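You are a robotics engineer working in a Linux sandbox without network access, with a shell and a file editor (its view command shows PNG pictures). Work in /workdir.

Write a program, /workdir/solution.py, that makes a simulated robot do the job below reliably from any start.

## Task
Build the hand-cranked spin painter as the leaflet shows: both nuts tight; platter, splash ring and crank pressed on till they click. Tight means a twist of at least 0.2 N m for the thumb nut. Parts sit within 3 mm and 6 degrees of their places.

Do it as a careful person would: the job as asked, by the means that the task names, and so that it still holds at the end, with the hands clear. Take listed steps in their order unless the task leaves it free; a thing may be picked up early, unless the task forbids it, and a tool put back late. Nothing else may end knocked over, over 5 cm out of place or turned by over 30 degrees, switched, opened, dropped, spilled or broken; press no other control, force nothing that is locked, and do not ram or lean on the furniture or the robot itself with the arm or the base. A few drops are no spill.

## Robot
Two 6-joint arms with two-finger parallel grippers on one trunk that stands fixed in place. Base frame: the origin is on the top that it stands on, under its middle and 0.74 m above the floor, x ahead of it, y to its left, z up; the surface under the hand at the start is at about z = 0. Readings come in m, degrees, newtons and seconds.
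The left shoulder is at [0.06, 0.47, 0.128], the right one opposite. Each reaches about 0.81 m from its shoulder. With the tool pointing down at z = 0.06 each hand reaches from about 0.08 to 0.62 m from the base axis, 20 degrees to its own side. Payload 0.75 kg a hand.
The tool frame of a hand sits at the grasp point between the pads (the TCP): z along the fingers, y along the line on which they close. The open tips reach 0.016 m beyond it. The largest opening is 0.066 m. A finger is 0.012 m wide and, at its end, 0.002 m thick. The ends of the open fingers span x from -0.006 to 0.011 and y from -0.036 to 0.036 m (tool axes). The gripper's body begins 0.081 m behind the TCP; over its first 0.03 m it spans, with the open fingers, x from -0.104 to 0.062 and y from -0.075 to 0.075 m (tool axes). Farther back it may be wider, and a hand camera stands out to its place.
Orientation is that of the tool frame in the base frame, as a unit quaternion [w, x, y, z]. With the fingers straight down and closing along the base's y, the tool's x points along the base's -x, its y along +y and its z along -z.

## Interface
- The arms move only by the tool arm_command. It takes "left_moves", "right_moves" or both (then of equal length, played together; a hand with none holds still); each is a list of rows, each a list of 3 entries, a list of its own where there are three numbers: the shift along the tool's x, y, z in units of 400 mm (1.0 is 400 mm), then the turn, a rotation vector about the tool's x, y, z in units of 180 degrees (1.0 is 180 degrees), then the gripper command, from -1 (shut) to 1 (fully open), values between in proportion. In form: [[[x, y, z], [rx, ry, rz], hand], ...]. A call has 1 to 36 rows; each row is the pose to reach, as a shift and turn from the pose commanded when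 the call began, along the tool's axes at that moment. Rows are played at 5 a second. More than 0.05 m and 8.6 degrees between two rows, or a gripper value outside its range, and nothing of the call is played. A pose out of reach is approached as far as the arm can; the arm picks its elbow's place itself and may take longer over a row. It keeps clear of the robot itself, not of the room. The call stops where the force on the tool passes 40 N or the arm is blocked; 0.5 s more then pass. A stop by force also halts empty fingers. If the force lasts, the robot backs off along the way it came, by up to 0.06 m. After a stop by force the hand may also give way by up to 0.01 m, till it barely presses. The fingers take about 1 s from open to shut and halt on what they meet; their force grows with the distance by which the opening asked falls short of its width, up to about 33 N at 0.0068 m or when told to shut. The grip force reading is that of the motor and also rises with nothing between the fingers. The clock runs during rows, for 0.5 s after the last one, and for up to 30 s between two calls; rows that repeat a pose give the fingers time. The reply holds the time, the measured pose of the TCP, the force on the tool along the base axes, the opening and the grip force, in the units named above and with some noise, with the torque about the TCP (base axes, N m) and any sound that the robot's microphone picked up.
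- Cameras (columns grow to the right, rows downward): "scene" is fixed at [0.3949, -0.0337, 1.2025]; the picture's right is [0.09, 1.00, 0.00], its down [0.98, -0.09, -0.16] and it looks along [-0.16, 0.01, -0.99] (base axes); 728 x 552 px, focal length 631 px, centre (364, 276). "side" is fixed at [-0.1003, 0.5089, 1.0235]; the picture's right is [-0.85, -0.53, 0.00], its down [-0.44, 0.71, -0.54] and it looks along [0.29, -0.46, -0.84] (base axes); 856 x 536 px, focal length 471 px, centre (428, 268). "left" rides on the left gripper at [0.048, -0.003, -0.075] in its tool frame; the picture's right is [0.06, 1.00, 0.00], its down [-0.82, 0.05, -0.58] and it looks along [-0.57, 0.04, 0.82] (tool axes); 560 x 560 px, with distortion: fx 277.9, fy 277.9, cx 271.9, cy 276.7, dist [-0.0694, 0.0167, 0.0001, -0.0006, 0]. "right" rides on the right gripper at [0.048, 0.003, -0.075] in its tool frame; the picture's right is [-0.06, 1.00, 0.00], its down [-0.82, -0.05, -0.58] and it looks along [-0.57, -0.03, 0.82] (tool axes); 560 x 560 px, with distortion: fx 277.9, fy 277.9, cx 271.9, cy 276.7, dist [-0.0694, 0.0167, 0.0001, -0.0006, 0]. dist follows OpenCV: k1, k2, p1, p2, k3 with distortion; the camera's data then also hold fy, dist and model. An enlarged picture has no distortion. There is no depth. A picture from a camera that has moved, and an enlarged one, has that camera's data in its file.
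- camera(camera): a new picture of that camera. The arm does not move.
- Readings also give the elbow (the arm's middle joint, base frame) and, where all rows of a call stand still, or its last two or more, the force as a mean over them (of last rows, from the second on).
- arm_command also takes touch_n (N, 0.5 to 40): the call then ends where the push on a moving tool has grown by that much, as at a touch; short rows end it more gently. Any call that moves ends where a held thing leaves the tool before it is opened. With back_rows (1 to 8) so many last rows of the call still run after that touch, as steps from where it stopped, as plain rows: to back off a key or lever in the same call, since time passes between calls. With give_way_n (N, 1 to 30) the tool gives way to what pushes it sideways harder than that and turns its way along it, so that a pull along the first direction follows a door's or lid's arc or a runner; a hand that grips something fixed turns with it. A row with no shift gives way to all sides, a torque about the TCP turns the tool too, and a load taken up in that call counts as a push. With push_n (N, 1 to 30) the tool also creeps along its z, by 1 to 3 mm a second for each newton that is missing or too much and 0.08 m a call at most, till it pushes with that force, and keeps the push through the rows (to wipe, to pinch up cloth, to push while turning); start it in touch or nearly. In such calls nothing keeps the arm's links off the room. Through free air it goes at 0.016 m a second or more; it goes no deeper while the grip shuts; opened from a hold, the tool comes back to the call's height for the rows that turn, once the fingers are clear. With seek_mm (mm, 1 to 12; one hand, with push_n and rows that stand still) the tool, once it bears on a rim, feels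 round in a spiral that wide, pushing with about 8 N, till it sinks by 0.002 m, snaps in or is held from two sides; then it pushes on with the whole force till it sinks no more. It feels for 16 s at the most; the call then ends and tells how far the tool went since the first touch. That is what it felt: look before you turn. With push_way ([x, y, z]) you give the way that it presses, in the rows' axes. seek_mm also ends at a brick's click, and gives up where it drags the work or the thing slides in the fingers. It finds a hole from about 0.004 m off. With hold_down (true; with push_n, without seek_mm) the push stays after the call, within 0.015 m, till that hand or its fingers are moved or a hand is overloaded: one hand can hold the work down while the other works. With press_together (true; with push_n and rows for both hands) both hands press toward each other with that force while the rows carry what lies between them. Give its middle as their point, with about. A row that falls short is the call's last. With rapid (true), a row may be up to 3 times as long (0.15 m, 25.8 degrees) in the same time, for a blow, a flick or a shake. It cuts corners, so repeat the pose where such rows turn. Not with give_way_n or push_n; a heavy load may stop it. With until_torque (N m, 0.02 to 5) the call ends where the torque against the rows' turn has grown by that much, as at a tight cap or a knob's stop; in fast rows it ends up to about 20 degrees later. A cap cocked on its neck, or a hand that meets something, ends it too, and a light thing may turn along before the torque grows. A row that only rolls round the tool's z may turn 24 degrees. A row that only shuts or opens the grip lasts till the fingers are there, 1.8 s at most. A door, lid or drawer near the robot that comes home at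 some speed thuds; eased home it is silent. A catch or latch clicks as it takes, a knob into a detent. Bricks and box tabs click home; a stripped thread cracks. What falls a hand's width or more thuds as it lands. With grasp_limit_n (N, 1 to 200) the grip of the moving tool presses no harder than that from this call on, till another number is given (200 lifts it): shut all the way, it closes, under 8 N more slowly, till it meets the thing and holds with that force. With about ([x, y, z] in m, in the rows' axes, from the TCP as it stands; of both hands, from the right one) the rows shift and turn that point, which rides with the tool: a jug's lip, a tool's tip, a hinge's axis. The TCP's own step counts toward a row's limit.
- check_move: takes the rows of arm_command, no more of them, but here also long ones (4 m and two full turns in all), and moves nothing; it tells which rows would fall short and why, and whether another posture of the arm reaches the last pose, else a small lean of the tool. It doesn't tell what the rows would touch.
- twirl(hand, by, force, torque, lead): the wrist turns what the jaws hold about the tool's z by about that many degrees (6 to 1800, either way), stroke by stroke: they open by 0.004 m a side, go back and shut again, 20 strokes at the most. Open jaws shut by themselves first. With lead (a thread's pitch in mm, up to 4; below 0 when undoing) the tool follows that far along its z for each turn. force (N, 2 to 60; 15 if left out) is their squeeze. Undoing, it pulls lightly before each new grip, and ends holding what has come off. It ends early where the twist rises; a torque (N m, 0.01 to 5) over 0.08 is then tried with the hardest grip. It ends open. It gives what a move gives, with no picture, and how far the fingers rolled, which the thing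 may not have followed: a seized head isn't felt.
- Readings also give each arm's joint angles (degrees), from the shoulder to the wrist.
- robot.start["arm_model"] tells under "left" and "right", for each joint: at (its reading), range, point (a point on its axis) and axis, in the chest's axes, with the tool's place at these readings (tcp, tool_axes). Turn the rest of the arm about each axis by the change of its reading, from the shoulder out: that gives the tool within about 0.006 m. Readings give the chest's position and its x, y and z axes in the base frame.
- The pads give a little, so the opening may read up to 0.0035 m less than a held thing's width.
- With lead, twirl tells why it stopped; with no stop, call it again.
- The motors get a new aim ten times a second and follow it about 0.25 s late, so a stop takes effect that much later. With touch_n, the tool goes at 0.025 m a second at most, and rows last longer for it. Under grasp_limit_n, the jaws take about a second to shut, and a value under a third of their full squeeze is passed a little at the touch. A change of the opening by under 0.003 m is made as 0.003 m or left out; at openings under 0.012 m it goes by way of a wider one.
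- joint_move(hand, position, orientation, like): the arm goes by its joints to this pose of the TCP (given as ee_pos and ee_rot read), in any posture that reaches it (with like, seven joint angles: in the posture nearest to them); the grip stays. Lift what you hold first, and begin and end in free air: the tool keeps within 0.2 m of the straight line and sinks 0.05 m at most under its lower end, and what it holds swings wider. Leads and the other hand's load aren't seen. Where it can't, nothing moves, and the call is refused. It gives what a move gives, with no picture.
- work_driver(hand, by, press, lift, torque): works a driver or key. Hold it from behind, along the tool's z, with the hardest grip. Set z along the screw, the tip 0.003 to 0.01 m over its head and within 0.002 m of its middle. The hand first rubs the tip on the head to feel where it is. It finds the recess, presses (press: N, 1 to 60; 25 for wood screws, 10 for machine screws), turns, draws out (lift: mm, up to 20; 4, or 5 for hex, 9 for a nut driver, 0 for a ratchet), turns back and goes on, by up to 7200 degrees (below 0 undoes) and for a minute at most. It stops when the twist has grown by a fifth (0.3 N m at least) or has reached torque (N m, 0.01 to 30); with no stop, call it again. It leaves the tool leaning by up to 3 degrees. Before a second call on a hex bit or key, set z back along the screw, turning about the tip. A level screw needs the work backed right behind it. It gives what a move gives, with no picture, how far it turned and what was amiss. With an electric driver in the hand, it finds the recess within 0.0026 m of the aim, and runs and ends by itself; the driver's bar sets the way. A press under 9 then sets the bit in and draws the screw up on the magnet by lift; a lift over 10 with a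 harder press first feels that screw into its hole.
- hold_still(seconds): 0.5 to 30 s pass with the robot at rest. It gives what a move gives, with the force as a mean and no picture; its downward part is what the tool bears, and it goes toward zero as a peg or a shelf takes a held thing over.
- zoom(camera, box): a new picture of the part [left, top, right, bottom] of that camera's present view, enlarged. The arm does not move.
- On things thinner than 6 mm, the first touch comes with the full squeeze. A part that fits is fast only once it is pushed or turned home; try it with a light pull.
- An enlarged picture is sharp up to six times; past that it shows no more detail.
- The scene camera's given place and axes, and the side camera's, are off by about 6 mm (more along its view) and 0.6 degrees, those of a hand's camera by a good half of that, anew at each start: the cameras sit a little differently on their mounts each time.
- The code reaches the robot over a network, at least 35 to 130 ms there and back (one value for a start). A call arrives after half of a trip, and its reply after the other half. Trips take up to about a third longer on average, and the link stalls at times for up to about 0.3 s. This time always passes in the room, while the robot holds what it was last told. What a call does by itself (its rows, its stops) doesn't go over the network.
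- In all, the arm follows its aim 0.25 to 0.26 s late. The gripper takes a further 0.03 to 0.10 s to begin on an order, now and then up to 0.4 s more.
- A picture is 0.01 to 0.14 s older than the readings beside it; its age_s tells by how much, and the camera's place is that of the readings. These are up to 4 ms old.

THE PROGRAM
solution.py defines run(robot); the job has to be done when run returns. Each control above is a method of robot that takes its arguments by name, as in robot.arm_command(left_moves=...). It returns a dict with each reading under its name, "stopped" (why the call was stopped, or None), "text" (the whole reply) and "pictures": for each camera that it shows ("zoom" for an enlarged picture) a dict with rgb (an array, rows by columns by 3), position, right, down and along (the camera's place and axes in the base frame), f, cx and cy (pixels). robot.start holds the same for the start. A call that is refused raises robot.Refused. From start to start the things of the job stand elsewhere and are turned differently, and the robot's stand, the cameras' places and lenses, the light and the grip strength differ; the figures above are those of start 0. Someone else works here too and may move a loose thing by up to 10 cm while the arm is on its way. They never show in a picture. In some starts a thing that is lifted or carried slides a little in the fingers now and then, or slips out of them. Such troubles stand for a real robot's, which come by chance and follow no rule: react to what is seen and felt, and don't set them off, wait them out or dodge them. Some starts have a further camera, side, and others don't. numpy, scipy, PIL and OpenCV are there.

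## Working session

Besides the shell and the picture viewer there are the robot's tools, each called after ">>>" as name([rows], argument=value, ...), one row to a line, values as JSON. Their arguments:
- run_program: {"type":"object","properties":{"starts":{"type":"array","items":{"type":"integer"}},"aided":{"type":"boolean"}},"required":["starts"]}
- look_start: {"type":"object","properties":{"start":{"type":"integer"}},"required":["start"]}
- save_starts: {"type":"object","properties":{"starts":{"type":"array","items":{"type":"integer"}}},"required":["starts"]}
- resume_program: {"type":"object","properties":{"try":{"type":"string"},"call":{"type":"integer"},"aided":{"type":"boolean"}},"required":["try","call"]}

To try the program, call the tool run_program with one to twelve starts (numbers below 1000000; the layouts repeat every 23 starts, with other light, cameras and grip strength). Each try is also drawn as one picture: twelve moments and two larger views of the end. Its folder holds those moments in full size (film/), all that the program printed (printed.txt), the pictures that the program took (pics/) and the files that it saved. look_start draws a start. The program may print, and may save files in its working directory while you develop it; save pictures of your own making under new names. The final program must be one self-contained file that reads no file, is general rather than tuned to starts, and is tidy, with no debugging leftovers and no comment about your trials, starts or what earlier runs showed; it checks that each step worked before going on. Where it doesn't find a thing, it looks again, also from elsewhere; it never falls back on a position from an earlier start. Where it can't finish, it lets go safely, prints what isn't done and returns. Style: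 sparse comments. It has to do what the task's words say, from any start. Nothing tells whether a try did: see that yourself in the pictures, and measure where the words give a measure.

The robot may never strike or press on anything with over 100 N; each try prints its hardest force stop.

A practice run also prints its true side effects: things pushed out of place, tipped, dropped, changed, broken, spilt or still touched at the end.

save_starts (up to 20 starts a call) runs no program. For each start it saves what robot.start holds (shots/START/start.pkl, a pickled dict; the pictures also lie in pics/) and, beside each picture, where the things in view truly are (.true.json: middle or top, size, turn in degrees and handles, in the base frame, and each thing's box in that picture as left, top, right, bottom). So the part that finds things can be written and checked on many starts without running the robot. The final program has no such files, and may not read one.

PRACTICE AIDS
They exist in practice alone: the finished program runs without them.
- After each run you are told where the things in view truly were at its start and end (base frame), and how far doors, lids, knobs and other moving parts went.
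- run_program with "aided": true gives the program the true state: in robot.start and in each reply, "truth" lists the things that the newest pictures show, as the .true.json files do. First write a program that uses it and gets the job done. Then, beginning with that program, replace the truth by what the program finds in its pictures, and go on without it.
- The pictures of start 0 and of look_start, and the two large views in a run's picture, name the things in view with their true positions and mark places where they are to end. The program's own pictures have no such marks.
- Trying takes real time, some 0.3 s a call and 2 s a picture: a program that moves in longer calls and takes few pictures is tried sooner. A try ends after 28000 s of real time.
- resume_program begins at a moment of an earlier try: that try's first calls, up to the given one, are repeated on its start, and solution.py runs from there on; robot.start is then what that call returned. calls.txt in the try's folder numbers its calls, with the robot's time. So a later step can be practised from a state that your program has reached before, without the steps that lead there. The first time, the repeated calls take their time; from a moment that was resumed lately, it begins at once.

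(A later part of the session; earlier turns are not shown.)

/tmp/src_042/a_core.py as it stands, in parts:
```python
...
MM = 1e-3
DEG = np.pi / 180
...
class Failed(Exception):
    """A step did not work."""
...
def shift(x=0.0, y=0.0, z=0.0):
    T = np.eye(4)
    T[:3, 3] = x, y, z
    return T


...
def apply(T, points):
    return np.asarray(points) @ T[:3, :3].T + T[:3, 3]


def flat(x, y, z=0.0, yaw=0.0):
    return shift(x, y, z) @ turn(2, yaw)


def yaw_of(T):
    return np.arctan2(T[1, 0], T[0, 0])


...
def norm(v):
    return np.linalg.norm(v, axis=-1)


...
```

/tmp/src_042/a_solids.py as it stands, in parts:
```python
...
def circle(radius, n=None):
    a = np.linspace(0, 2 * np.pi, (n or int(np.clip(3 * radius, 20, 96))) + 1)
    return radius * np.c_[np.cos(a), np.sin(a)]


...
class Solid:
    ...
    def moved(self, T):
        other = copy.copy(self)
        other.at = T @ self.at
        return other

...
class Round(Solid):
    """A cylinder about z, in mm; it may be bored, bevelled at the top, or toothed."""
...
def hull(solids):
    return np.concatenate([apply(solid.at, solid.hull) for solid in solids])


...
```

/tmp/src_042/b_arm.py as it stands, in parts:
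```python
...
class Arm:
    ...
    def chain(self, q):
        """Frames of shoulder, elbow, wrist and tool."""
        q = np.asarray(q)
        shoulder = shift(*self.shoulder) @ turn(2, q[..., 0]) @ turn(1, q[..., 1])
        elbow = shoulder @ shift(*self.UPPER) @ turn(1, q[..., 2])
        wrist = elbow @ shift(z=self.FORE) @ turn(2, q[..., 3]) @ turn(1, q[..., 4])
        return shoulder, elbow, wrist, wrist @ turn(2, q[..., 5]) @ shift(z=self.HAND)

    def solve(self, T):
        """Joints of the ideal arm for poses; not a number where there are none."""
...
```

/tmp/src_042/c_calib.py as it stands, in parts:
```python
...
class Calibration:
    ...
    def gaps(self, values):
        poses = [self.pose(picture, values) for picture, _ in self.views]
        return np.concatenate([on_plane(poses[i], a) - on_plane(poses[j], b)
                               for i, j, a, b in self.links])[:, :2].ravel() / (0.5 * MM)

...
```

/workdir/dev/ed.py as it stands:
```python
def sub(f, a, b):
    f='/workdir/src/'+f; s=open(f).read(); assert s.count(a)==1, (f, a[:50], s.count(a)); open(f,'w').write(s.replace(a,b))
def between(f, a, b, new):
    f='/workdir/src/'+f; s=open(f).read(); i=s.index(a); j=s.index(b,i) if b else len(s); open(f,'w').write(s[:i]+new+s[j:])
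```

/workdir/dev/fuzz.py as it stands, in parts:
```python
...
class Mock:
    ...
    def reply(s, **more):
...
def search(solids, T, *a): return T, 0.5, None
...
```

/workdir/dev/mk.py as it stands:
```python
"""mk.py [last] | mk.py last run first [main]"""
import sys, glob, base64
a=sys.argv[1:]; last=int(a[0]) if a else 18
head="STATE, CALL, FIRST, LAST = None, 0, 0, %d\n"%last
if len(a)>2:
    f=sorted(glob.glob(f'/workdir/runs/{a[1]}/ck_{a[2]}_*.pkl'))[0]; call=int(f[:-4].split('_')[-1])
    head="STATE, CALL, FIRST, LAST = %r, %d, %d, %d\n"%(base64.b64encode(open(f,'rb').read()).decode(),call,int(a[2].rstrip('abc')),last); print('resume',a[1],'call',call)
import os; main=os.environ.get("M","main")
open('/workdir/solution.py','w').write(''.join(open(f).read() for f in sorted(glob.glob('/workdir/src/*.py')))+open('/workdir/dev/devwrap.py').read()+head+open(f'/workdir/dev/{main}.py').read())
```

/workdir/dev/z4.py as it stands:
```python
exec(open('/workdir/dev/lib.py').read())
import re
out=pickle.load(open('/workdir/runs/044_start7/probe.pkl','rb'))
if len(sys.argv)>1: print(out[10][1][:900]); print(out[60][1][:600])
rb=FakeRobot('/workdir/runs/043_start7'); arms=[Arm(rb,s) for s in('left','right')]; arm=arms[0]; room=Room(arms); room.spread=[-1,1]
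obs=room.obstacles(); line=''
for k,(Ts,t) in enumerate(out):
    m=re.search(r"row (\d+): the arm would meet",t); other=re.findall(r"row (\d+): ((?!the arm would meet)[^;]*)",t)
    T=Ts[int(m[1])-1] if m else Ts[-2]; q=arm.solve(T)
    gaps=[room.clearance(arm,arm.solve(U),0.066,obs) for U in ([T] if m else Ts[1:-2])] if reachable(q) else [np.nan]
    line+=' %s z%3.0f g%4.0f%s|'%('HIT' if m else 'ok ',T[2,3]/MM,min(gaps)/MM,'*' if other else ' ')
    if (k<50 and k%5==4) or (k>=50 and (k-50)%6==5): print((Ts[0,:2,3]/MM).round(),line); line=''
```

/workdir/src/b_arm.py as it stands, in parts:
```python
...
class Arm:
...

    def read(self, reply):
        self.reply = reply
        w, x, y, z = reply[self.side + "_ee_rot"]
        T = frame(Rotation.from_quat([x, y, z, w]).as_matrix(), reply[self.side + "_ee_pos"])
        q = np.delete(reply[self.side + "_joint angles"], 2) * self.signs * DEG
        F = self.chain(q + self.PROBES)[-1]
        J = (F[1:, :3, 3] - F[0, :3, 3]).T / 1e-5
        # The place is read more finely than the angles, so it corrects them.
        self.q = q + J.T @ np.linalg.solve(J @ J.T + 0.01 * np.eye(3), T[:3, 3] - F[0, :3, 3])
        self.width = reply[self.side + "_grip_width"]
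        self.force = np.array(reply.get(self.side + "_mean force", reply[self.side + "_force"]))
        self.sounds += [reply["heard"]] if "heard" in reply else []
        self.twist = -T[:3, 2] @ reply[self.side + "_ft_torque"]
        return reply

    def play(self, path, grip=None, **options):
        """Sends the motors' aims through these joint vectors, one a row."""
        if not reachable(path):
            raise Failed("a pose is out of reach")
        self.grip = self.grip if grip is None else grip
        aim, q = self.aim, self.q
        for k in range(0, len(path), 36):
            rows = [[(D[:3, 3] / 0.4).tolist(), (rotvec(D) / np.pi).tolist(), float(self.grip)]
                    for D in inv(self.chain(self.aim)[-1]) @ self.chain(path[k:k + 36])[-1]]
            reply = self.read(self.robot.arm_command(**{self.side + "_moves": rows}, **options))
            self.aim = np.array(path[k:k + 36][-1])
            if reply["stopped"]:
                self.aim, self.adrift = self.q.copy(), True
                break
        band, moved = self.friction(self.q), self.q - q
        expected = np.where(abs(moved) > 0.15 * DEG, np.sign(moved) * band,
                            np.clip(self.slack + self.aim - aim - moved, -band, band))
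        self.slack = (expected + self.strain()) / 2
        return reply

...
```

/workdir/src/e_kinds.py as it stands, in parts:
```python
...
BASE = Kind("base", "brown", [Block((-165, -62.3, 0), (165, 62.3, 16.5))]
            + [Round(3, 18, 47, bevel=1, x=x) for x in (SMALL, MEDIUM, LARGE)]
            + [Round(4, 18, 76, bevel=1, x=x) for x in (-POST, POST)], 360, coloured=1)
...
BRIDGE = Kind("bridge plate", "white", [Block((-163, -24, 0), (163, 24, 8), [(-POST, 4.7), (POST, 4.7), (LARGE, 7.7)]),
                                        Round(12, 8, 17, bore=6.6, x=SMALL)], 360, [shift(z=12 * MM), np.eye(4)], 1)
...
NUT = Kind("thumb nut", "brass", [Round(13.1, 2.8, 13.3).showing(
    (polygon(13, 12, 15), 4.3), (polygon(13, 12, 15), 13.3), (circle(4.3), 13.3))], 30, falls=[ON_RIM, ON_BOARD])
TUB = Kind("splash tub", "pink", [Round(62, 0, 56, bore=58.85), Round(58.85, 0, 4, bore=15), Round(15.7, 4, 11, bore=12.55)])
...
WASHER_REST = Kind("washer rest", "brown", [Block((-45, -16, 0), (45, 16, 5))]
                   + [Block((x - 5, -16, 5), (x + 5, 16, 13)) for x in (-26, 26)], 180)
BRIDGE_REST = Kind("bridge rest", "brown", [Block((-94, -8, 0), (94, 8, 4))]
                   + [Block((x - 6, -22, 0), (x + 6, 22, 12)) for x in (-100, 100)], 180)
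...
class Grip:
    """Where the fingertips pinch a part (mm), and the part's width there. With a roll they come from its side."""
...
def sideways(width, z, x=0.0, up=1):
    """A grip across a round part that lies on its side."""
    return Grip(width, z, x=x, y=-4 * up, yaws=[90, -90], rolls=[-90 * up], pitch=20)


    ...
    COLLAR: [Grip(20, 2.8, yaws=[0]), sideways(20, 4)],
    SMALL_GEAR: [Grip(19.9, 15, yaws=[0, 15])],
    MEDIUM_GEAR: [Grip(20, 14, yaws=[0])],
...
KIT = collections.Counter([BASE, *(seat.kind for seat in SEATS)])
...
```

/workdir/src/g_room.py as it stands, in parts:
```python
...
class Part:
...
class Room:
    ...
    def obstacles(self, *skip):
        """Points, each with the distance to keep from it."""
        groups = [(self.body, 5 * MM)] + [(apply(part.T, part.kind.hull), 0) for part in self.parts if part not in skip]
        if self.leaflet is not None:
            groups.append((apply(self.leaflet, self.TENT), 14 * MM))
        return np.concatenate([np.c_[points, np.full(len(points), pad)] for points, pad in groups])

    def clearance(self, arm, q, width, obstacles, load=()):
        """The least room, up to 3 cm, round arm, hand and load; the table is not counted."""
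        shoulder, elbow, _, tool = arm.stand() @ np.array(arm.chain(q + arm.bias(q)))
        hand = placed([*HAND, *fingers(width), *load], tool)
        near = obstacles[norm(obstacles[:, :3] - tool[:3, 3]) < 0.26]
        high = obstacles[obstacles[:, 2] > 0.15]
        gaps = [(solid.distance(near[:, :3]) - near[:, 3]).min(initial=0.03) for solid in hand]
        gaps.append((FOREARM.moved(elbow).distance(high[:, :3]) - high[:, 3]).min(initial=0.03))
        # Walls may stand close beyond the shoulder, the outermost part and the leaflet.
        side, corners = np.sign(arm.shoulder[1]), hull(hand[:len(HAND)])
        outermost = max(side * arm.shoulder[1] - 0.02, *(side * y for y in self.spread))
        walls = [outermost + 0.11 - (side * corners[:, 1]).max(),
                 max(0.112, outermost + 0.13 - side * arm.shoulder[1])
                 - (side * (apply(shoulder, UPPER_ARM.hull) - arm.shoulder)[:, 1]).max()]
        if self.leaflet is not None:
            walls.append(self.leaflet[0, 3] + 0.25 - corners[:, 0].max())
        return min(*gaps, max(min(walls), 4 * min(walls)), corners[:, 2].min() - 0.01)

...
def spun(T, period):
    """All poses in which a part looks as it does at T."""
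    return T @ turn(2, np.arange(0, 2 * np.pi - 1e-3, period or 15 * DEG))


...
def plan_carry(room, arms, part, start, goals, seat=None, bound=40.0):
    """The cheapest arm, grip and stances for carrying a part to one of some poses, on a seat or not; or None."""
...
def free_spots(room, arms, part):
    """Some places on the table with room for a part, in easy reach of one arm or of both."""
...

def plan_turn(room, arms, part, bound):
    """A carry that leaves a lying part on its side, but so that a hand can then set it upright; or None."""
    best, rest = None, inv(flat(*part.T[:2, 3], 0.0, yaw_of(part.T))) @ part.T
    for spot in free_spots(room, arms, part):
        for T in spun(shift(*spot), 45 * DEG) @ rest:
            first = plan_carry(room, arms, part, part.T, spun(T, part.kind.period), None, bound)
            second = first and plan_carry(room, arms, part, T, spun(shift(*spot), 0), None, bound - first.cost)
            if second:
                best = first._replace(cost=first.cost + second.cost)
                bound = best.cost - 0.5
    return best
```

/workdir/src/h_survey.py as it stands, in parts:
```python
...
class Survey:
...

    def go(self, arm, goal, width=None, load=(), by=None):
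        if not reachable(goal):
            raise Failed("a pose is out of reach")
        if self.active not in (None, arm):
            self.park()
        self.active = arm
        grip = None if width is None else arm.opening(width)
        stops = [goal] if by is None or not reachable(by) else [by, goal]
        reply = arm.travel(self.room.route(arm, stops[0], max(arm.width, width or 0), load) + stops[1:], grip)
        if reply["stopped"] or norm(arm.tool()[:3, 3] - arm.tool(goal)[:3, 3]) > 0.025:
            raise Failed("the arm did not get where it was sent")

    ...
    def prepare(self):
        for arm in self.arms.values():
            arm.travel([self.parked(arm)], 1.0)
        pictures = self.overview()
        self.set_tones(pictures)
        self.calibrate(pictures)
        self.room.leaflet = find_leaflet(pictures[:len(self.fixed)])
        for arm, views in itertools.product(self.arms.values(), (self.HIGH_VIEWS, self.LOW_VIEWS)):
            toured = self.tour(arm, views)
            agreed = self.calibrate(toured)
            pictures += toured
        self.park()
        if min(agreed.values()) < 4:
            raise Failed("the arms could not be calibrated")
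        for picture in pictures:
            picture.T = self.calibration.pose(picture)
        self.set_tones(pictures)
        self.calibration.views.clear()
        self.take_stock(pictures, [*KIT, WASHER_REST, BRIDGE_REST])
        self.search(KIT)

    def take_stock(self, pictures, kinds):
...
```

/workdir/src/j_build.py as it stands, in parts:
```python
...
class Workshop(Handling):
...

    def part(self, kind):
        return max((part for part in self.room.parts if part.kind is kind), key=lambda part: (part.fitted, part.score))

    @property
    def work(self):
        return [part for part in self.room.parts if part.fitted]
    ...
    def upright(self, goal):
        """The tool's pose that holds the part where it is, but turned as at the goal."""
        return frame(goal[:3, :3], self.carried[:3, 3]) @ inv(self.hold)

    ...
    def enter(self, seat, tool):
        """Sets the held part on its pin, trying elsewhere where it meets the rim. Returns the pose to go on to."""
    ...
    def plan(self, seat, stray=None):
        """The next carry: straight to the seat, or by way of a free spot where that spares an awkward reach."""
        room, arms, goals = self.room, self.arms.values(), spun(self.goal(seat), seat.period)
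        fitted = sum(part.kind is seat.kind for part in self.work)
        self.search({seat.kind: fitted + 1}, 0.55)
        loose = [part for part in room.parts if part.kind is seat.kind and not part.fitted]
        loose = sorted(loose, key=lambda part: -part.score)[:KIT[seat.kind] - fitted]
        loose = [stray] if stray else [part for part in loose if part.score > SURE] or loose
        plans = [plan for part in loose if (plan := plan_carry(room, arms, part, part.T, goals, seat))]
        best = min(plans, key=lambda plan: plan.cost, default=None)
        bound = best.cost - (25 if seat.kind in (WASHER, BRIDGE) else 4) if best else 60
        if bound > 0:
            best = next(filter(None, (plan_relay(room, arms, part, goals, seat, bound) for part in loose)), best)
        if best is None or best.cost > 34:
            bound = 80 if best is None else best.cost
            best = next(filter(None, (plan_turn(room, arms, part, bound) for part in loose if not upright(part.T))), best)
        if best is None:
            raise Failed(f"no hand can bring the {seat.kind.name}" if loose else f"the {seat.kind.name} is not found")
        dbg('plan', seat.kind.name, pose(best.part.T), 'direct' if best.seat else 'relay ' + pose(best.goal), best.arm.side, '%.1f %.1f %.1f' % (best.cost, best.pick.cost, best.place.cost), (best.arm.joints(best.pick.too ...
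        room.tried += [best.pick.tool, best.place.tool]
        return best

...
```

```bash
cd /workdir/dev; cat >> z4.py <<'E'
print()
for R,H in ((70,110),(70,165),(74,165),(78,165),(78,150),(82,165)):
    room.body=hull([Round(R,15,H).moved(shift(*arm.shoulder[:2])),Round(118,0,15).moved(shift(*arm.shoulder[:2]))]); obs=room.obstacles(); hit=[]; lost=[]
    for k,(Ts,t) in enumerate(out[:50]):
        m=re.search(r"row (\d+): the arm would meet",t); n=int(m[1])-1 if m else 99
        for i,T in enumerate(Ts):
            if 0.014<T[2,3]<0.07 or i==n and T[2,3]>0.014:
                g=room.clearance(arm,arm.solve(T),0.036,obs)/MM
                if i>=n and g>0: hit.append((k,round(T[2,3]/MM),round(g)))
                if i<n and g<1.5 and abs(T[2,3]-0.02)<1e-3: lost.append((k%25//5*20+120,(0,30,60,90,135)[k%5],round(g)))
    print(R,H,'missed',hit[:8],len(hit),'lost',lost)
E
python z4.py | tail -6
```

```text
70 110 missed [(0, 70, 12), (0, 65, 12), (0, 60, 12), (0, 55, 10), (0, 50, 5), (1, 95, 12), (1, 70, 5), (2, 95, 3)] 120 lost [(140, 0, 1), (140, 0, 1)]
70 165 missed [(11, 30, 10), (11, 25, 10), (11, 20, 10), (11, 15, 10), (12, 55, 2), (12, 50, 2), (12, 45, 2), (12, 40, 2)] 49 lost [(140, 0, 1), (140, 0, 1)]
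74 165 missed [(11, 30, 8), (11, 25, 8), (11, 20, 8), (11, 15, 8), (13, 55, 5), (13, 50, 5), (13, 45, 5), (13, 40, 5)] 31 lost [(140, 0, -3), (140, 0, -3)]
78 165 missed [(11, 30, 6), (11, 25, 6), (11, 20, 6), (11, 15, 6), (13, 55, 1), (13, 50, 1), (13, 45, 1), (13, 40, 1)] 31 lost [(140, 0, -7), (140, 0, -7)]
78 150 missed [(11, 30, 6), (11, 25, 6), (11, 20, 6), (11, 15, 6), (13, 55, 1), (13, 50, 1), (13, 45, 1), (13, 40, 1)] 32 lost [(140, 0, -7), (140, 0, -7)]
82 165 missed [(11, 30, 4), (11, 25, 4), (11, 20, 4), (11, 15, 4)] 4 lost [(140, 0, -11), (140, 0, -11)]
```

```bash
cd /workdir/dev; cat > /tmp/p2.py <<'E'
from ed import *
sub('g_room.py',"""        # Walls may stand close""","""        gaps.append(arm.elbow_room(q))
        # Walls may stand close""")
sub('g_room.py','arm.elbow_room(q)','arm.shoulder_room(q)')
sub('b_arm.py','''    def read(self, reply):''','''    def shoulder_room(self, q):
        """How far the hand is from the zone round the shoulder that the robot refuses to enter."""
        knuckles = apply(self.chain(q)[-1], [(0, -0.04, -0.11), (0, 0.04, -0.11)]) - (*self.shoulder[:2], 0.105)
        return norm(knuckles.clip((-1, -1, 0))).min() - 0.144

    def read(self, reply):''')
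sub('b_arm.py','''            if reply["stopped"]:
                self.aim, self.adrift = self.q.copy(), True
                break
''','''            short = "out of reach" in reply["text"]
            if reply["stopped"] or short:
                self.aim, self.adrift = self.q.copy(), True
                if short:
                    raise Failed("the arm fell short of a pose")
                break
''')
sub('h_survey.py','''            raise Failed("the arm did not get where''','''            arm.adrift = True
            raise Failed("the arm did not get where''')
sub('h_survey.py','''[*KIT, WASHER_REST, BRIDGE_REST])
        self.search(KIT)
''','''[*KIT, WASHER_REST])
        self.search(KIT)
        if any(self.part(kind) is None for kind in (BASE, BRIDGE)):
            raise Failed("the base or the bridge plate is not found")
        self.part(BASE).fitted = True
        if self.part(BRIDGE).support:
            self.room.parts.append(Part(BRIDGE_REST, shift(z=-self.part(BRIDGE).T[2, 3]) @ self.part(BRIDGE).T, 9.0))
''')
sub('j_build.py','''    def part(self, kind):
        return max((part for part in self.room.parts if part.kind is kind), key=lambda part: (part.fitted, part.score))

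''','')
sub('h_survey.py','''    def go(self, arm''','''    def part(self, kind):
        parts = [part for part in self.room.parts if part.kind is kind]
        return max(parts, key=lambda part: (part.fitted, part.score), default=None)

    def go(self, arm''')
sub('e_kinds.py','''(circle(4.3), 13.3))], 30, falls=''','''(circle(4.3), 13.3)), Round(8, 0, 2.8)],
           30, coloured=1, falls=''')
sub('e_kinds.py','Grip(19.9, 15, yaws=[0, 15])]','Grip(19.9, 15, yaws=[0, 15]), sideways(19.9, 20)]')
between('g_room.py','def plan_turn(',None,'''def plan_turn(room, arms, part, goals, seat, bound):
    """A carry that leaves a lying part on its side, but so that a hand can then set it upright; or None."""
    best, rest = None, inv(flat(*part.T[:2, 3], 0.0, yaw_of(part.T))) @ part.T
    for spot in free_spots(room, arms, part):
        for T in spun(shift(*spot), 45 * DEG) @ rest:
            first = plan_carry(room, arms, part, part.T, spun(T, part.kind.period), None, bound)
            second = first and (plan_carry(room, arms, part, T, spun(shift(*spot), 0), None, bound - first.cost)
                                or plan_carry(room, arms, part, T, goals, seat, bound - first.cost))
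            if second:
                best = first._replace(cost=first.cost + second.cost)
                bound = best.cost - 0.5
    return best
''')
sub('j_build.py','''            best = next(filter(None, (plan_turn(room, arms, part, bound) for part in loose if not upright(part.T))), best)''','''            lying = [part for part in loose if not upright(part.T)]
            best = next(filter(None, (plan_turn(room, arms, part, goals, seat, bound) for part in lying)), best)''')
sub('j_build.py','lying = [','fallen = [');sub('j_build.py','in lying)','in fallen)')
E
PYTHONPATH=. python /tmp/p2.py; sed -i 's/^for R,H in.*/for R,H in ((70,110),):/' z4.py; python z4.py | tail -1;  (timeout 550 python z2.py 041_start4 3 > /tmp/a.txt &  timeout 550 python z2.py 042_start5 3 ; timeout 300 python z2.py 043_start8 3; wait; cat /tmp/a.txt); sed -n '/def loadck/,/^def [a-z]*(/p' lib.py | head -20
```

```text
70 110 missed [(0, 70, 3), (0, 65, 1), (1, 95, 2), (6, 75, 4), (6, 70, 2), (7, 95, 3), (11, 30, 4), (11, 25, 3)] 14 lost [(140, 0, 1), (180, 90, -2), (140, 0, 1), (180, 90, -2)]
small gear 0 ['0+0>16+12', '2+0>16+12', '0+0>16+12', '0+0>16+12', '17+12', '0+0>16+12'] 46s
small gear 1 ['0+0', '0+0', '0+0', '0+0', '0+0', '0+0'] 0s
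small gear 0 ['16+12', '16+12', '17+12', '0+0>16+12', '16+12', '18+12'] 12s
small gear 1 ['0+1', '0+1', '0+1', '0+1', '0+0', '0+0'] 0s
small gear 0 ['16+12', 'FAIL', 'FAIL', '3+0>16+12', 'FAIL', '3+1>15+12'] 45s
small gear 1 ['0+0', '0+0', '0+1', '0+0', '0+0', '0+0'] 0s
def loadck(run, tag):
    return loads(open(sorted(glob.glob(f'/workdir/runs/{run}/ck_{tag}_*.pkl'))[0],'rb').read())
def plot(series, title='', xr=(-1,1), yr=(-2,2), size=(380,300)):
```

```bash
cd /workdir; ls; cd dev; ls; wc -l ../src/*; python mk.py; python names.py
```

```text
dev
pics
runs
shots
solution.py
src
start0
v
an.py
ba.py
base0.py
c1.py
calrun.py
col.pkl
d1.py
d2.py
d3.py
devwrap.py
dims.py
e1.py
e10.py
e11.py
e12.py
e2.py
e3.py
e4.py
e5.py
e6.py
e7.py
e8.py
e9.py
ed.py
f1.py
f2.py
fitk.py
fuzz.py
g1.py
g2.py
g3.pkl
g3.py
g4.py
h1.py
h2.py
inject.py
kin0.py
l1.py
l2.py
l3.py
last.py
lg.py
lib.py
m1.py
m2.py
main.py
maindrop.py
mk.py
mont.py
names.py
q1.py
q2.py
q3.py
q4.py
q5.py
q6.py
r1.py
r2.py
r3.py
s.sh
selfcol.py
sm.sh
stiff.py
t1.py
t2.py
t3.py
t4.py
t5.py
t6.py
tq.py
tune.py
u1.py
u2.py
u3.py
vf.py
w1.py
w2.py
w3.py
x1.py
x2.py
x3.py
x4.py
x5.py
x6.py
y1.py
y2.py
y3.py
y4.py
y5.py
y6.py
z1.py
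z2.py
z3.py
z4.py
   152 ../src/a_core.py
   161 ../src/a_solids.py
   250 ../src/b_arm.py
    97 ../src/c_calib.py
    94 ../src/d_fit.py
   130 ../src/e_kinds.py
   164 ../src/f_find.py
   250 ../src/g_room.py
   178 ../src/h_survey.py
   180 ../src/i_hands.py
   393 ../src/j_build.py
  2049 total
undefined set()
attrs set()
unused {'persistent_load', 'run', 'persistent_id'}
```

```bash
cd /workdir; cat dev/mk.py; cat dev/sm.sh; ls src dev/*main* 2>/dev/null; cat dev/main.py 2>/dev/null
```

```text
"""mk.py [last] | mk.py last run first [main]"""
import sys, glob, base64
a=sys.argv[1:]; last=int(a[0]) if a else 18
head="STATE, CALL, FIRST, LAST = None, 0, 0, %d\n"%last
if len(a)>2:
    f=sorted(glob.glob(f'/workdir/runs/{a[1]}/ck_{a[2]}_*.pkl'))[0]; call=int(f[:-4].split('_')[-1])
    head="STATE, CALL, FIRST, LAST = %r, %d, %d, %d\n"%(base64.b64encode(open(f,'rb').read()).decode(),call,int(a[2].rstrip('abc')),last); print('resume',a[1],'call',call)
import os; main=os.environ.get("M","main")
open('/workdir/solution.py','w').write(''.join(open(f).read() for f in sorted(glob.glob('/workdir/src/*.py')))+open('/workdir/dev/devwrap.py').read()+head+open(f'/workdir/dev/{main}.py').read())
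#!/bin/bash
# sm.sh RUN from to pattern
awk -v a=${2:-0} -v b=${3:-99999} '$1>=a && $1<=b' /workdir/runs/$1/dbg.txt | grep -v "   fit " | grep -E "${4:-====|TROUBLE|GAVE|INJECT|plan |inspect|stopped|heard}" | sed 's/ \[[-0-9. ]*\] \[[-0-9. ]*\]$//' | cut -c1-${5:-150}
dev/main.py
dev/maindrop.py

src:
a_core.py
a_solids.py
b_arm.py
c_calib.py
d_fit.py
e_kinds.py
f_find.py
g_room.py
h_survey.py
i_hands.py
j_build.py

def run(robot):
    robot = Recorder(robot); t = time.time(); k = -1
    try:
        if STATE:
            ws = loads(base64.b64decode(STATE)); robot.n = CALL
        else:
            ws = Workshop(robot); ws.prepare(); ws.part(BASE).fitted = True
            for p in ws.room.parts: dbg(p.kind.name, pose(p.T), round(p.score, 2))
        ws.ATTEMPTS = 4
        for k in range(FIRST, LAST):
            checkpoint(ws, k); dbg('==== seat', k, SEATS[k].kind.name, 'real', round(time.time() - t), 'clock', robot.t)
            try: ws.persist(SEATS[k])
            except Failed:
                print('GAVE UP', k); dbg('GAVE UP'); ws.free_hand()
                if k < 9: raise
        checkpoint(ws, LAST); ws.park(); ws.overview(); print('done', robot.t, round(time.time() - t))
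    except Exception:
        dbg(traceback.format_exc()); print(k, traceback.format_exc()[-80:]); checkpoint(ws, 'x')
    finally:
        robot.save()
```

```bash
cd /workdir; wc -c src/*; cat src/j_build.py
```

```text
  4472 src/a_core.py
  6613 src/a_solids.py
 12114 src/b_arm.py
  4904 src/c_calib.py
  4932 src/d_fit.py
  7271 src/e_kinds.py
  8219 src/f_find.py
 12671 src/g_room.py
  8946 src/h_survey.py
  8951 src/i_hands.py
 21190 src/j_build.py
100283 total


# ---------------------------------------------------------------- building

HUB = shift(0.3 * MM, 0, PINCH[2, 3])


def likeliest(misses):
    """The best place to try for a hole, from where it was expected, after these places have failed."""
    spots = np.mgrid[-3:3.1:0.25, -3:3.1:0.25, 0:1].reshape(3, -1).T * MM
    belief = np.exp(-norm(spots) / (0.6 * MM))
    for miss in misses:
        belief *= 1.03 - np.exp(-(norm((spots - miss)[:, :2]) / (1.1 * MM)) ** 4)
    return spots[(np.exp(-(norm(spots[:, None] - spots) / MM) ** 2) @ belief).argmax()]


class Workshop(Handling):
    """Fits the parts one by one."""

    ATTEMPTS = 7

    def __init__(self, robot):
        super().__init__(robot)
        self.tried_seat, self.fastened = None, set()

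    @property
    def work(self):
        return [part for part in self.room.parts if part.fitted]

    def work_solids(self):
        return placed([solid for part in self.work for solid in part.solids], inv(self.part(BASE).T))

    def covers(self):
        """What may hide the work: loose parts, and the one that is in the hand or may be on its seat by now."""
        loose, seat = self.room.solids(*self.work), self.tried_seat
        if self.held:
            return loose + placed(self.held.kind.solids, self.carried)
        return loose + (placed(seat.kind.solids, self.goal(seat)) if seat else [])

    def move_work(self, T):
        """Notes that the base, with all that is on it, stands at this pose."""
        D = T @ inv(self.part(BASE).T)
        for part in self.work:
            part.T = D @ part.T

    def goal(self, seat):
        base, host = self.part(BASE), self.part(seat.host)
        T = base.T @ seat.at
        T[:2, 3] = (host.T @ seat.at if seat.host in (BASE, BRIDGE) else host.T)[:2, 3]
        if seat.kind is CANVAS:
            T[:3, :3] = host.T[:3, :3]
        if seat.kind in MESHES:
            other = self.part(MESHES[seat.kind])
            phase = wrap(yaw_of(other.T) - yaw_of(base.T), other.kind.period) / other.kind.period
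            T = T @ turn(2, np.pi + (0.5 - phase) * seat.kind.period)
        return T

    def find_work(self):
        """Looks for the base far and wide, with the fixed camera."""
        base, solids, covers = self.part(BASE), self.work_solids(), self.covers()
        uv = self.fixed["scene"].project(base.T[:3, 3])
        low = np.clip(uv - 160, 0, self.fixed["scene"].size - 320)
        picture = self.fixed_view("scene", (*low, *(low + 320)))
        starts = [search(solids, base.T @ turn(2, yaw), picture, shift(*base.T[:3, 3]), np.array([0.12, 0.12, 0, 0, 0, 0]))[0]
                  for yaw in np.arange(-40, 41, 5) * DEG]
        fits = [match(solids, T, picture, [8 * MM, 8 * MM, 0, 0, 0, 4 * DEG], others=placed(covers, T @ inv(base.T)))
                for T in [base.T, *starts]]
        T, score = max(fits, key=lambda fit: fit[1] - 0.05 * (fit is not fits[0]))
        dbg('find_work', six(difference(T, base.T)), '%.2f %.2f' % (score, fits[0][1]))
        if score > 0.4:
            self.move_work(T)

    def track(self, seat, least=0.0):
        """Measures where the work stands now, for it slides easily. A smaller move than `least` is ignored."""
        picture, fits, base = self.hand_view(self.active), [], self.part(BASE)
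        pivot, others = shift(*self.goal(seat)[:3, 3]), self.covers()
        for reach, swing in ((6 * MM, 1.5 * DEG), (25 * MM, 6 * DEG)):
            fits.append(match(self.work_solids(), base.T, picture, [reach, reach, 0, 0, 0, swing], pivot, others))
            if fits[-1][1] > 0.55:
                break
        T, score = max(fits, key=lambda fit: fit[1])
        if score < 0.4:
            raise Failed("the base was not where it had been seen")
        if norm(difference(T @ inv(base.T) @ pivot, pivot)[:3]) >= least:
            self.move_work(T)

    def sight(self, seat):
        """Measures the pin or rim that takes this seat's part."""
        self.track(seat)
        if seat.kind is BRIDGE:
            return
        host, board = self.part(seat.host), seat.host in (BASE, BRIDGE)
        mouth = self.goal(seat)[:3, 3] + seat.depth * UP
        pegs = [solid for solid in host.kind.solids[board:] if norm((host.T @ solid.at)[:2, 3] - mouth[:2]) < 3 * MM]
        picture = self.hand_view(self.active, mouth, 20 * MM + host.kind.radius * (seat.host in (PLATTER, TUB)))
        swing = 0 if board else min(host.kind.period / 2, 45 * DEG if seat.kind is CANVAS else 4 * DEG)
        T, score = match(pegs, host.T, picture, [2.5 * MM, 2.5 * MM, 0, 0, 0, swing], others=self.room.solids(host))
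        dbg('sight', six(difference(T, host.T)), '%.2f' % score)
        if score < 0.35:
            raise Failed(f"the place of the {seat.kind.name} is not seen")
        if seat.host is BASE:
            self.move_work(T)
        else:
            host.T = T
        if seat.kind in MESHES:
            other = self.part(MESHES[seat.kind])
            other.T = match(other.kind.solids, other.T, self.close_up(other.kind, other.T, 5 * MM),
                            [MM, MM, 0, 0, 0, other.kind.period / 2], others=self.room.solids(other))[0]

    def upright(self, goal):
        """The tool's pose that holds the part where it is, but turned as at the goal."""
        return frame(goal[:3, :3], self.carried[:3, 3]) @ inv(self.hold)

    def wiggle(self, goal, size):
        """Works the held part to and fro in several directions, bearing down lightly."""
        arm, kind, middle = self.active, self.held.kind, shift(*self.carried[:3, 3])
        outward = arm.outward(middle[:3, 3])
        sway = 2.5 * MM / kind.radius * (kind.period > 0)
        strokes = [np.r_[4 * MM * np.cos(a) * outward + 6 * MM * np.sin(a) * np.cross(UP, outward), 0, 0, sway * s]
                   for a, s in zip(np.array([0, 90, 45, 135]) * DEG, (0, 0, 1, -1))]
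        steps = [size * k * stroke for stroke in strokes for k in (1, 1, -1, -1, 1, 1, -1, -1)] + [np.zeros(6)]
        q = arm.joints(np.array([nudge(middle, step) @ self.upright(goal) for step in steps]))
        arm.play(arm.rows(arm.lead(q, 0) + arm.give(self.hold, -4.5 * UP), arm.aim))

    def sink(self, goal, height):
        """Slides the held part down to a height over its seat, wiggling it where it catches."""
        for size in (0, 0.8, 1.0, 1.3, 1.0, 1.5):
            if size:
                self.wiggle(goal, size)
                dbg('wiggled', size, six(difference(self.carried, goal)), self.active.force)
            self.lower(np.r_[self.carried[:2, 3], goal[2, 3] + height], 4 * MM, 4 + 3 * size)
            self.feel()
            dbg('sunk', '%.1f' % (height / MM), six(difference(self.carried, goal)), '%.1f' % (excess(self.held.kind, self.carried, goal) / MM - height / MM), self.active.force)
            if excess(self.held.kind, self.carried, goal) < height + 2.8 * MM:
                return
        raise Failed(f"the {self.held.kind.name} does not go down")

    def enter(self, seat, tool):
        """Sets the held part on its pin, trying elsewhere where it meets the rim. Returns the pose to go on to."""
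        kind, misses = seat.kind, []
        leeway = (0.6 if kind.radius > 0.06 else 1.2) * DEG
        goal = self.carry(self.goal(seat), tool, self.room.rise(self.held, self.goal(seat)), leeway)
        for _ in range(8):
            self.track(seat, (0.7 if misses else 1.2) * MM)
            goal = equivalent(kind, self.goal(seat), goal)
            aim = goal[:3, 3] + likeliest(misses)
            self.approach(aim + (seat.depth + 2 * MM) * UP, self.hold, 0.8 * MM)
            for wiggling in (False, True):
                if wiggling:
                    self.wiggle(goal, 0.8)
                    aim[:2] = self.carried[:2, 3]
                self.lower(aim + max(seat.depth - 4.5 * MM, MM) * UP, 2.2 * MM, 3.0)
                self.feel()
                height = excess(kind, self.carried, goal)
                dbg('peck' + 'W' * wiggling, (aim - goal[:3, 3])[:2] / MM, six(difference(self.carried, goal)), '%.1f' % ((height - seat.depth) / MM), self.active.force)
                if height < max(seat.depth - 2.4 * MM, 4 * MM):
                    return goal
                if kind is RING or height > seat.depth + (1.2 * MM if misses else -0.5 * MM):
                    break
            misses.append(self.carried[:3, 3] - goal[:3, 3])
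            self.lift(11 * MM)
            self.feel()
            if norm(difference(goal, self.carried)[3:]) > 1.3 * leeway:
                goal = self.carry(goal, tool, seat.depth + 14 * MM, leeway)
        raise Failed(f"the {kind.name} does not go on")

    def press(self, joints):
        """Bears down ever harder, in the posture that `joints` gives, until something clicks."""
        arm = self.active
        arm.sounds.clear()
        for force in (6, 10, 14, 18, 22, 26, 30, 33, 36, 46):
            reply = arm.play(np.linspace(arm.aim, arm.bear(joints(), PINCH, -force * UP), 4)[1:])
            dbg('   press', force, (arm.tool() @ PINCH)[:3, 3] / MM, arm.force, arm.width)
            if reply["stopped"] or arm.sounds:
                break
        arm.relax()
        return bool(arm.sounds)

    def stand_over(self, T, period, tools, rise, opening, skip=()):
        """Brings the better placed hand over a pose, ready to take one of these tool poses on it."""
        room, best = self.room, (Stance(60, None, None), None)
        for arm, G in itertools.product(self.arms.values(), tools):
            options = stances(arm, spun(T, period) @ G, rise)
            if stance := best_stance(room, arm, options, opening, room.obstacles(*skip), best[0].cost):
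                best = stance, arm
        stance, arm = best
        if arm is None:
            raise Failed("no hand can get there")
        room.tried.append(stance.tool)
        self.go(arm, stance.hover, opening)

    def press_ring(self, seat, ring):
        """The ring only snaps under a push through its middle, so the open fingers wedge into its opening."""
        top, middle = shift(z=RING.height) @ flat(*ring.T[:3, 3], yaw_of(self.part(CANVAS).T)), shift(2.5 * MM)
        self.stand_over(top, CANVAS.period, [tool_pose((0, 0, 0), 0) @ inv(middle)], 35 * MM, Arm.OPEN, [ring])
        arm = self.active
        ring.T, score = match(RING.solids, ring.T, self.close_up(RING, ring.T, 10 * MM), [4 * MM, 4 * MM, 0, 0, 0, 0])
        if score < 0.4:
            raise Failed("the splash ring is not seen on the tub")
        point = ring.T[:3, 3] + RING.height * UP
        self.approach(point, middle, MM)
        for depth in np.arange(2, 12, 2) * MM:
            if arm.force[2] < 5:
                arm.glide(point - depth * UP, middle)
                dbg('   down', ((arm.tool() @ middle)[:3, 3] - point) / MM, arm.force, arm.width)
        clicked = arm.force[2] > 3 and self.press(lambda: arm.q)
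        arm.play([arm.aim] * 2, arm.opening(Arm.OPEN - 7 * MM))
        self.lift(45 * MM)
        return clicked

    def regrip(self, nut, hub):
        """Opens, turns the hand back as far as it goes and takes the nut again. Returns the wrist's own drag."""
        arm = self.active
        arm.play([arm.aim], arm.opening(GRIPS[NUT][0].opening))
        arm.anchor()
        arm.roll(-140 * DEG, 22 * DEG)
        drag = -arm.twist
        T, score = match(NUT.solids, nut.T, self.close_up(NUT, nut.T, 6 * MM), [6 * MM, 6 * MM, 2 * MM, 0, 0, 15 * DEG])
        dbg('nut', pose(T), '%.2f' % score, 'hub', (arm.tool() @ hub)[:3, 3] / MM, '%.2f' % arm.twist)
        if score < 0.3:
            raise Failed("the thumb nut is not seen on its post")
        self.move_work(shift(*(T - nut.T)[:2, 3]) @ self.part(BASE).T)
        nut.T, point = T, np.r_[T[:2, 3], 66 * MM]
        if np.any(abs((arm.tool() @ hub)[:3, 3] - point) > np.array([1.2, 1.2, 2]) * MM):
            arm.glide(point + 8 * MM * UP, hub)
            self.approach(point, hub, MM)
        arm.play([arm.lead(arm.q, 0)] * 3, -1.0, grasp_limit_n=200)
        dbg('  gripped', (arm.tool() @ hub)[:3, 3] / MM, arm.width, '%.2f' % arm.twist, arm.force)
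        if not GRIPS[NUT][0].fits(arm.width):
            raise Failed("the fingers missed the thumb nut")
        return drag

    def tighten(self, enough):
        """Turns on, a little at a time, and returns the greatest twist that the wrist gave."""
        arm, twists = self.active, [0.0]
        while len(twists) < 11 and np.mean(twists[-2:]) < enough and arm.aim[5] < 160 * DEG:
            arm.roll(arm.aim[5] + 4 * DEG, 22 * DEG)
            twists.append(arm.twist)
        arm.roll(arm.q[5], 22 * DEG)
        dbg('tighten', np.array(twists), arm.width)
        return np.convolve(twists, (0.5, 0.5)).max()

    def screw(self, seat, nut):
        """Runs the nut down its post stroke by stroke, and tightens it."""
        arm, grip, drags, borne = self.active, GRIPS[NUT][0], [], None
        if (arm.tool() @ PINCH)[2, 3] > nut.T[2, 3] + NUT.height:
            self.stand_over(nut.T, 0, [tool_pose((0, 0, 3 * MM), 0) @ inv(HUB)], HOVER, grip.opening, [nut])
            arm = self.active
        for _ in range(18):
            drags.append(self.regrip(nut, HUB if borne is None else shift(MM) @ HUB))
            if borne is None:
                start = arm.q[5]
                borne = [] if arm.roll(155 * DEG, 12 * DEG, until_torque=0.12)["stopped"] else None
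                nut.T = shift(z=-1.25 * MM * (arm.q[5] - start) / (2 * np.pi)) @ nut.T
                dbg('stroke', '%.0f %.2f' % ((arm.q[5] - start) / DEG, arm.twist), arm.force, arm.width)
                continue
            drag = max(0.05, np.median(drags))
            borne.append(self.tighten(drag + 0.32) - drag)
            if max(borne) > (0.29 if len(borne) < 3 else 0.23):
                break
            if borne[-1] < 0.1:
                borne = None
        arm.play([arm.aim] * 2, arm.opening(grip.opening))
        self.lift(HOVER + NUT.height)
        return max(borne or [0]) > 0.23

    def spot(self, seat):
        """Looks for a part on or over a seat. Returns its pose and how well the picture agrees."""
        kind = seat.kind
        self.track(seat)
        goal, others = self.goal(seat), [solid for part in self.work for solid in part.solids]
        tilt, spin = 3 * DEG * (kind.radius > 0.035), min(kind.period / 2, 15 * DEG if kind is not PLATTER else 45 * DEG)
        picture = self.close_up(kind, shift(z=seat.depth / 2) @ goal, 10 * MM + seat.depth / 2)
        fits = []
        for height in np.arange(0, seat.depth + 3 * MM, 8 * MM):
            fits.append(match(kind.solids, shift(z=height) @ goal, picture, [MM, MM, 5 * MM, tilt, tilt, spin], others=others))
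            if fits[0][1] > 0.6:
                break
        T, score = max(fits, key=lambda fit: fit[1] - 0.08 * (fit is not fits[0]))
        dbg('check', kind.name, six(difference(T, equivalent(kind, goal, T))), '%.2f %.2f' % (score, colour_share(kind, T, picture, others)), 'excess %.1f' % (excess(kind, T, goal) / MM))
        return T, score * (colour_share(kind, T, picture, others) > 0.2)

    def seated(self, seat, looking=False):
        """The part that is on a seat's pin, if any; looks from other sides where the first view leaves doubt."""
        kind, goal, grip, views = seat.kind, self.goal(seat), GRIPS[seat.kind][0], []
        self.room.parts = [part for part in self.room.parts if part.fitted or part.kind is not kind
                           or norm(part.T[:2, 3] - goal[:2, 3]) > 15 * MM and part.T[2, 3] < 30 * MM]
        for k in range(3):
            if k or not looking:
                rise = pick_rise(kind, goal, grip.tools[0]) + seat.depth
                self.stand_over(goal, seat.period, grip.tools, rise, grip.opening)
            views.append(self.spot(seat))
            if views[-1][1] > 0.55:
                break
        T, score = max(views, key=lambda view: view[1])
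        if score > 0.45:
            self.room.parts.append(Part(kind, T, 2.0))
            return self.room.parts[-1]
        return None

    def plan(self, seat, stray=None):
        """The next carry: straight to the seat, or by way of a free spot where that spares an awkward reach."""
        room, arms, goals = self.room, self.arms.values(), spun(self.goal(seat), seat.period)
        fitted = sum(part.kind is seat.kind for part in self.work)
        self.search({seat.kind: fitted + 1}, 0.55)
        loose = [part for part in room.parts if part.kind is seat.kind and not part.fitted]
        loose = sorted(loose, key=lambda part: -part.score)[:KIT[seat.kind] - fitted]
        loose = [stray] if stray else [part for part in loose if part.score > SURE] or loose
        plans = [plan for part in loose if (plan := plan_carry(room, arms, part, part.T, goals, seat))]
        best = min(plans, key=lambda plan: plan.cost, default=None)
        bound = best.cost - (25 if seat.kind in (WASHER, BRIDGE) else 4) if best else 60
        if bound > 0:
            best = next(filter(None, (plan_relay(room, arms, part, goals, seat, bound) for part in loose)), best)
        if best is None or best.cost > 34:
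            bound = 80 if best is None else best.cost
            fallen = [part for part in loose if not upright(part.T)]
            best = next(filter(None, (plan_turn(room, arms, part, goals, seat, bound) for part in fallen)), best)
        if best is None:
            raise Failed(f"no hand can bring the {seat.kind.name}" if loose else f"the {seat.kind.name} is not found")
        dbg('plan', seat.kind.name, pose(best.part.T), 'direct' if best.seat else 'relay ' + pose(best.goal), best.arm.side, '%.1f %.1f %.1f' % (best.cost, best.pick.cost, best.place.cost), (best.arm.joints(best.pick.tool) / DEG).round(), (best.arm.joints(best.place.tool) / DEG).round())
        room.tried += [best.pick.tool, best.place.tool]
        return best

    def bring(self, seat, stray):
        """Fetches a part, or takes the one that is caught over the seat, and slides it home."""
        kind = seat.kind
        for _ in range(4):
            if (plan := self.plan(seat, stray)).seat:
                break
            self.take(plan)
            self.set_down(plan.goal, plan.place.tool)
        else:
            raise Failed(f"the {kind.name} cannot be brought into reach")
        if norm(plan.part.T[:2, 3] - self.goal(seat)[:2, 3]) > 15 * MM:
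            self.go(plan.arm, plan.place.hover, plan.grip.opening)
            self.sight(seat)
        self.take(plan)
        self.tried_seat = seat
        goal = self.enter(seat, plan.place.tool)
        if kind not in (NUT, RING):
            self.sink(goal, MM + max(0.0, 2 * MM - plan.grip.height))
        if kind in (PLATTER, CRANK) and self.press(lambda: plan.arm.joints(self.upright(goal))):
            self.fastened.add(seat)
        self.release(self.carried if kind is NUT else goal, self.room.rise(plan.part, goal))

    def home(self, seat, part):
        """Whether a part is as far on as it gets before it is screwed or wedged down."""
        off = difference(part.T, equivalent(part.kind, self.goal(seat), part.T))
        if part.kind is NUT:
            return off[2] < 10 * MM
        pressed = part.kind not in (PLATTER, CRANK) or seat in self.fastened
        return seat in self.fastened or pressed and excess(part.kind, part.T, self.goal(seat)) < 2.6 * MM

    def fit(self, seat):
        kind = seat.kind
        part = self.seated(seat) if self.tried_seat is seat else None
        if not (part and self.home(seat, part)):
            self.bring(seat, part)
            part = self.seated(seat, looking=True)
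            if not (part and self.home(seat, part)):
                raise Failed(f"the {kind.name} is not on its seat")
        if kind in (NUT, RING) and seat not in self.fastened:
            if not (self.screw if kind is NUT else self.press_ring)(seat, part):
                raise Failed(f"the {kind.name} is not fast")
            self.fastened.add(seat)
            part = self.seated(seat, looking=True)
            if not part or excess(kind, part.T, self.goal(seat)) > 2.6 * MM:
                self.fastened.remove(seat)
                raise Failed(f"the {kind.name} is not all the way down")
        part.T, part.fitted = flat(*part.T[:2, 3], self.goal(seat)[2, 3], yaw_of(part.T)), True
        self.tried_seat = None

    def regroup(self, seat):
        """After a step has failed: frees the hand, steps back and takes stock again."""
        self.upset.add(seat.kind)
        self.free_hand()
        self.park()
        self.find_work()
        for part in self.room.parts:
            part.score *= 1.0 if part.fitted else 0.85
        self.take_stock(self.overview(), [*{later.kind for later in SEATS[SEATS.index(seat):]}, WASHER_REST])

    def persist(self, seat):
        self.room.tried = []
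        for attempt in range(self.ATTEMPTS):
            try:
                if attempt:
                    self.regroup(seat)
                return self.fit(seat)
            except (Failed, self.robot.Refused) as trouble:
                dbg('TROUBLE', trouble)
                print(f"{seat.kind.name}: {trouble}")
        raise Failed(f"the {seat.kind.name} could not be fitted")
```

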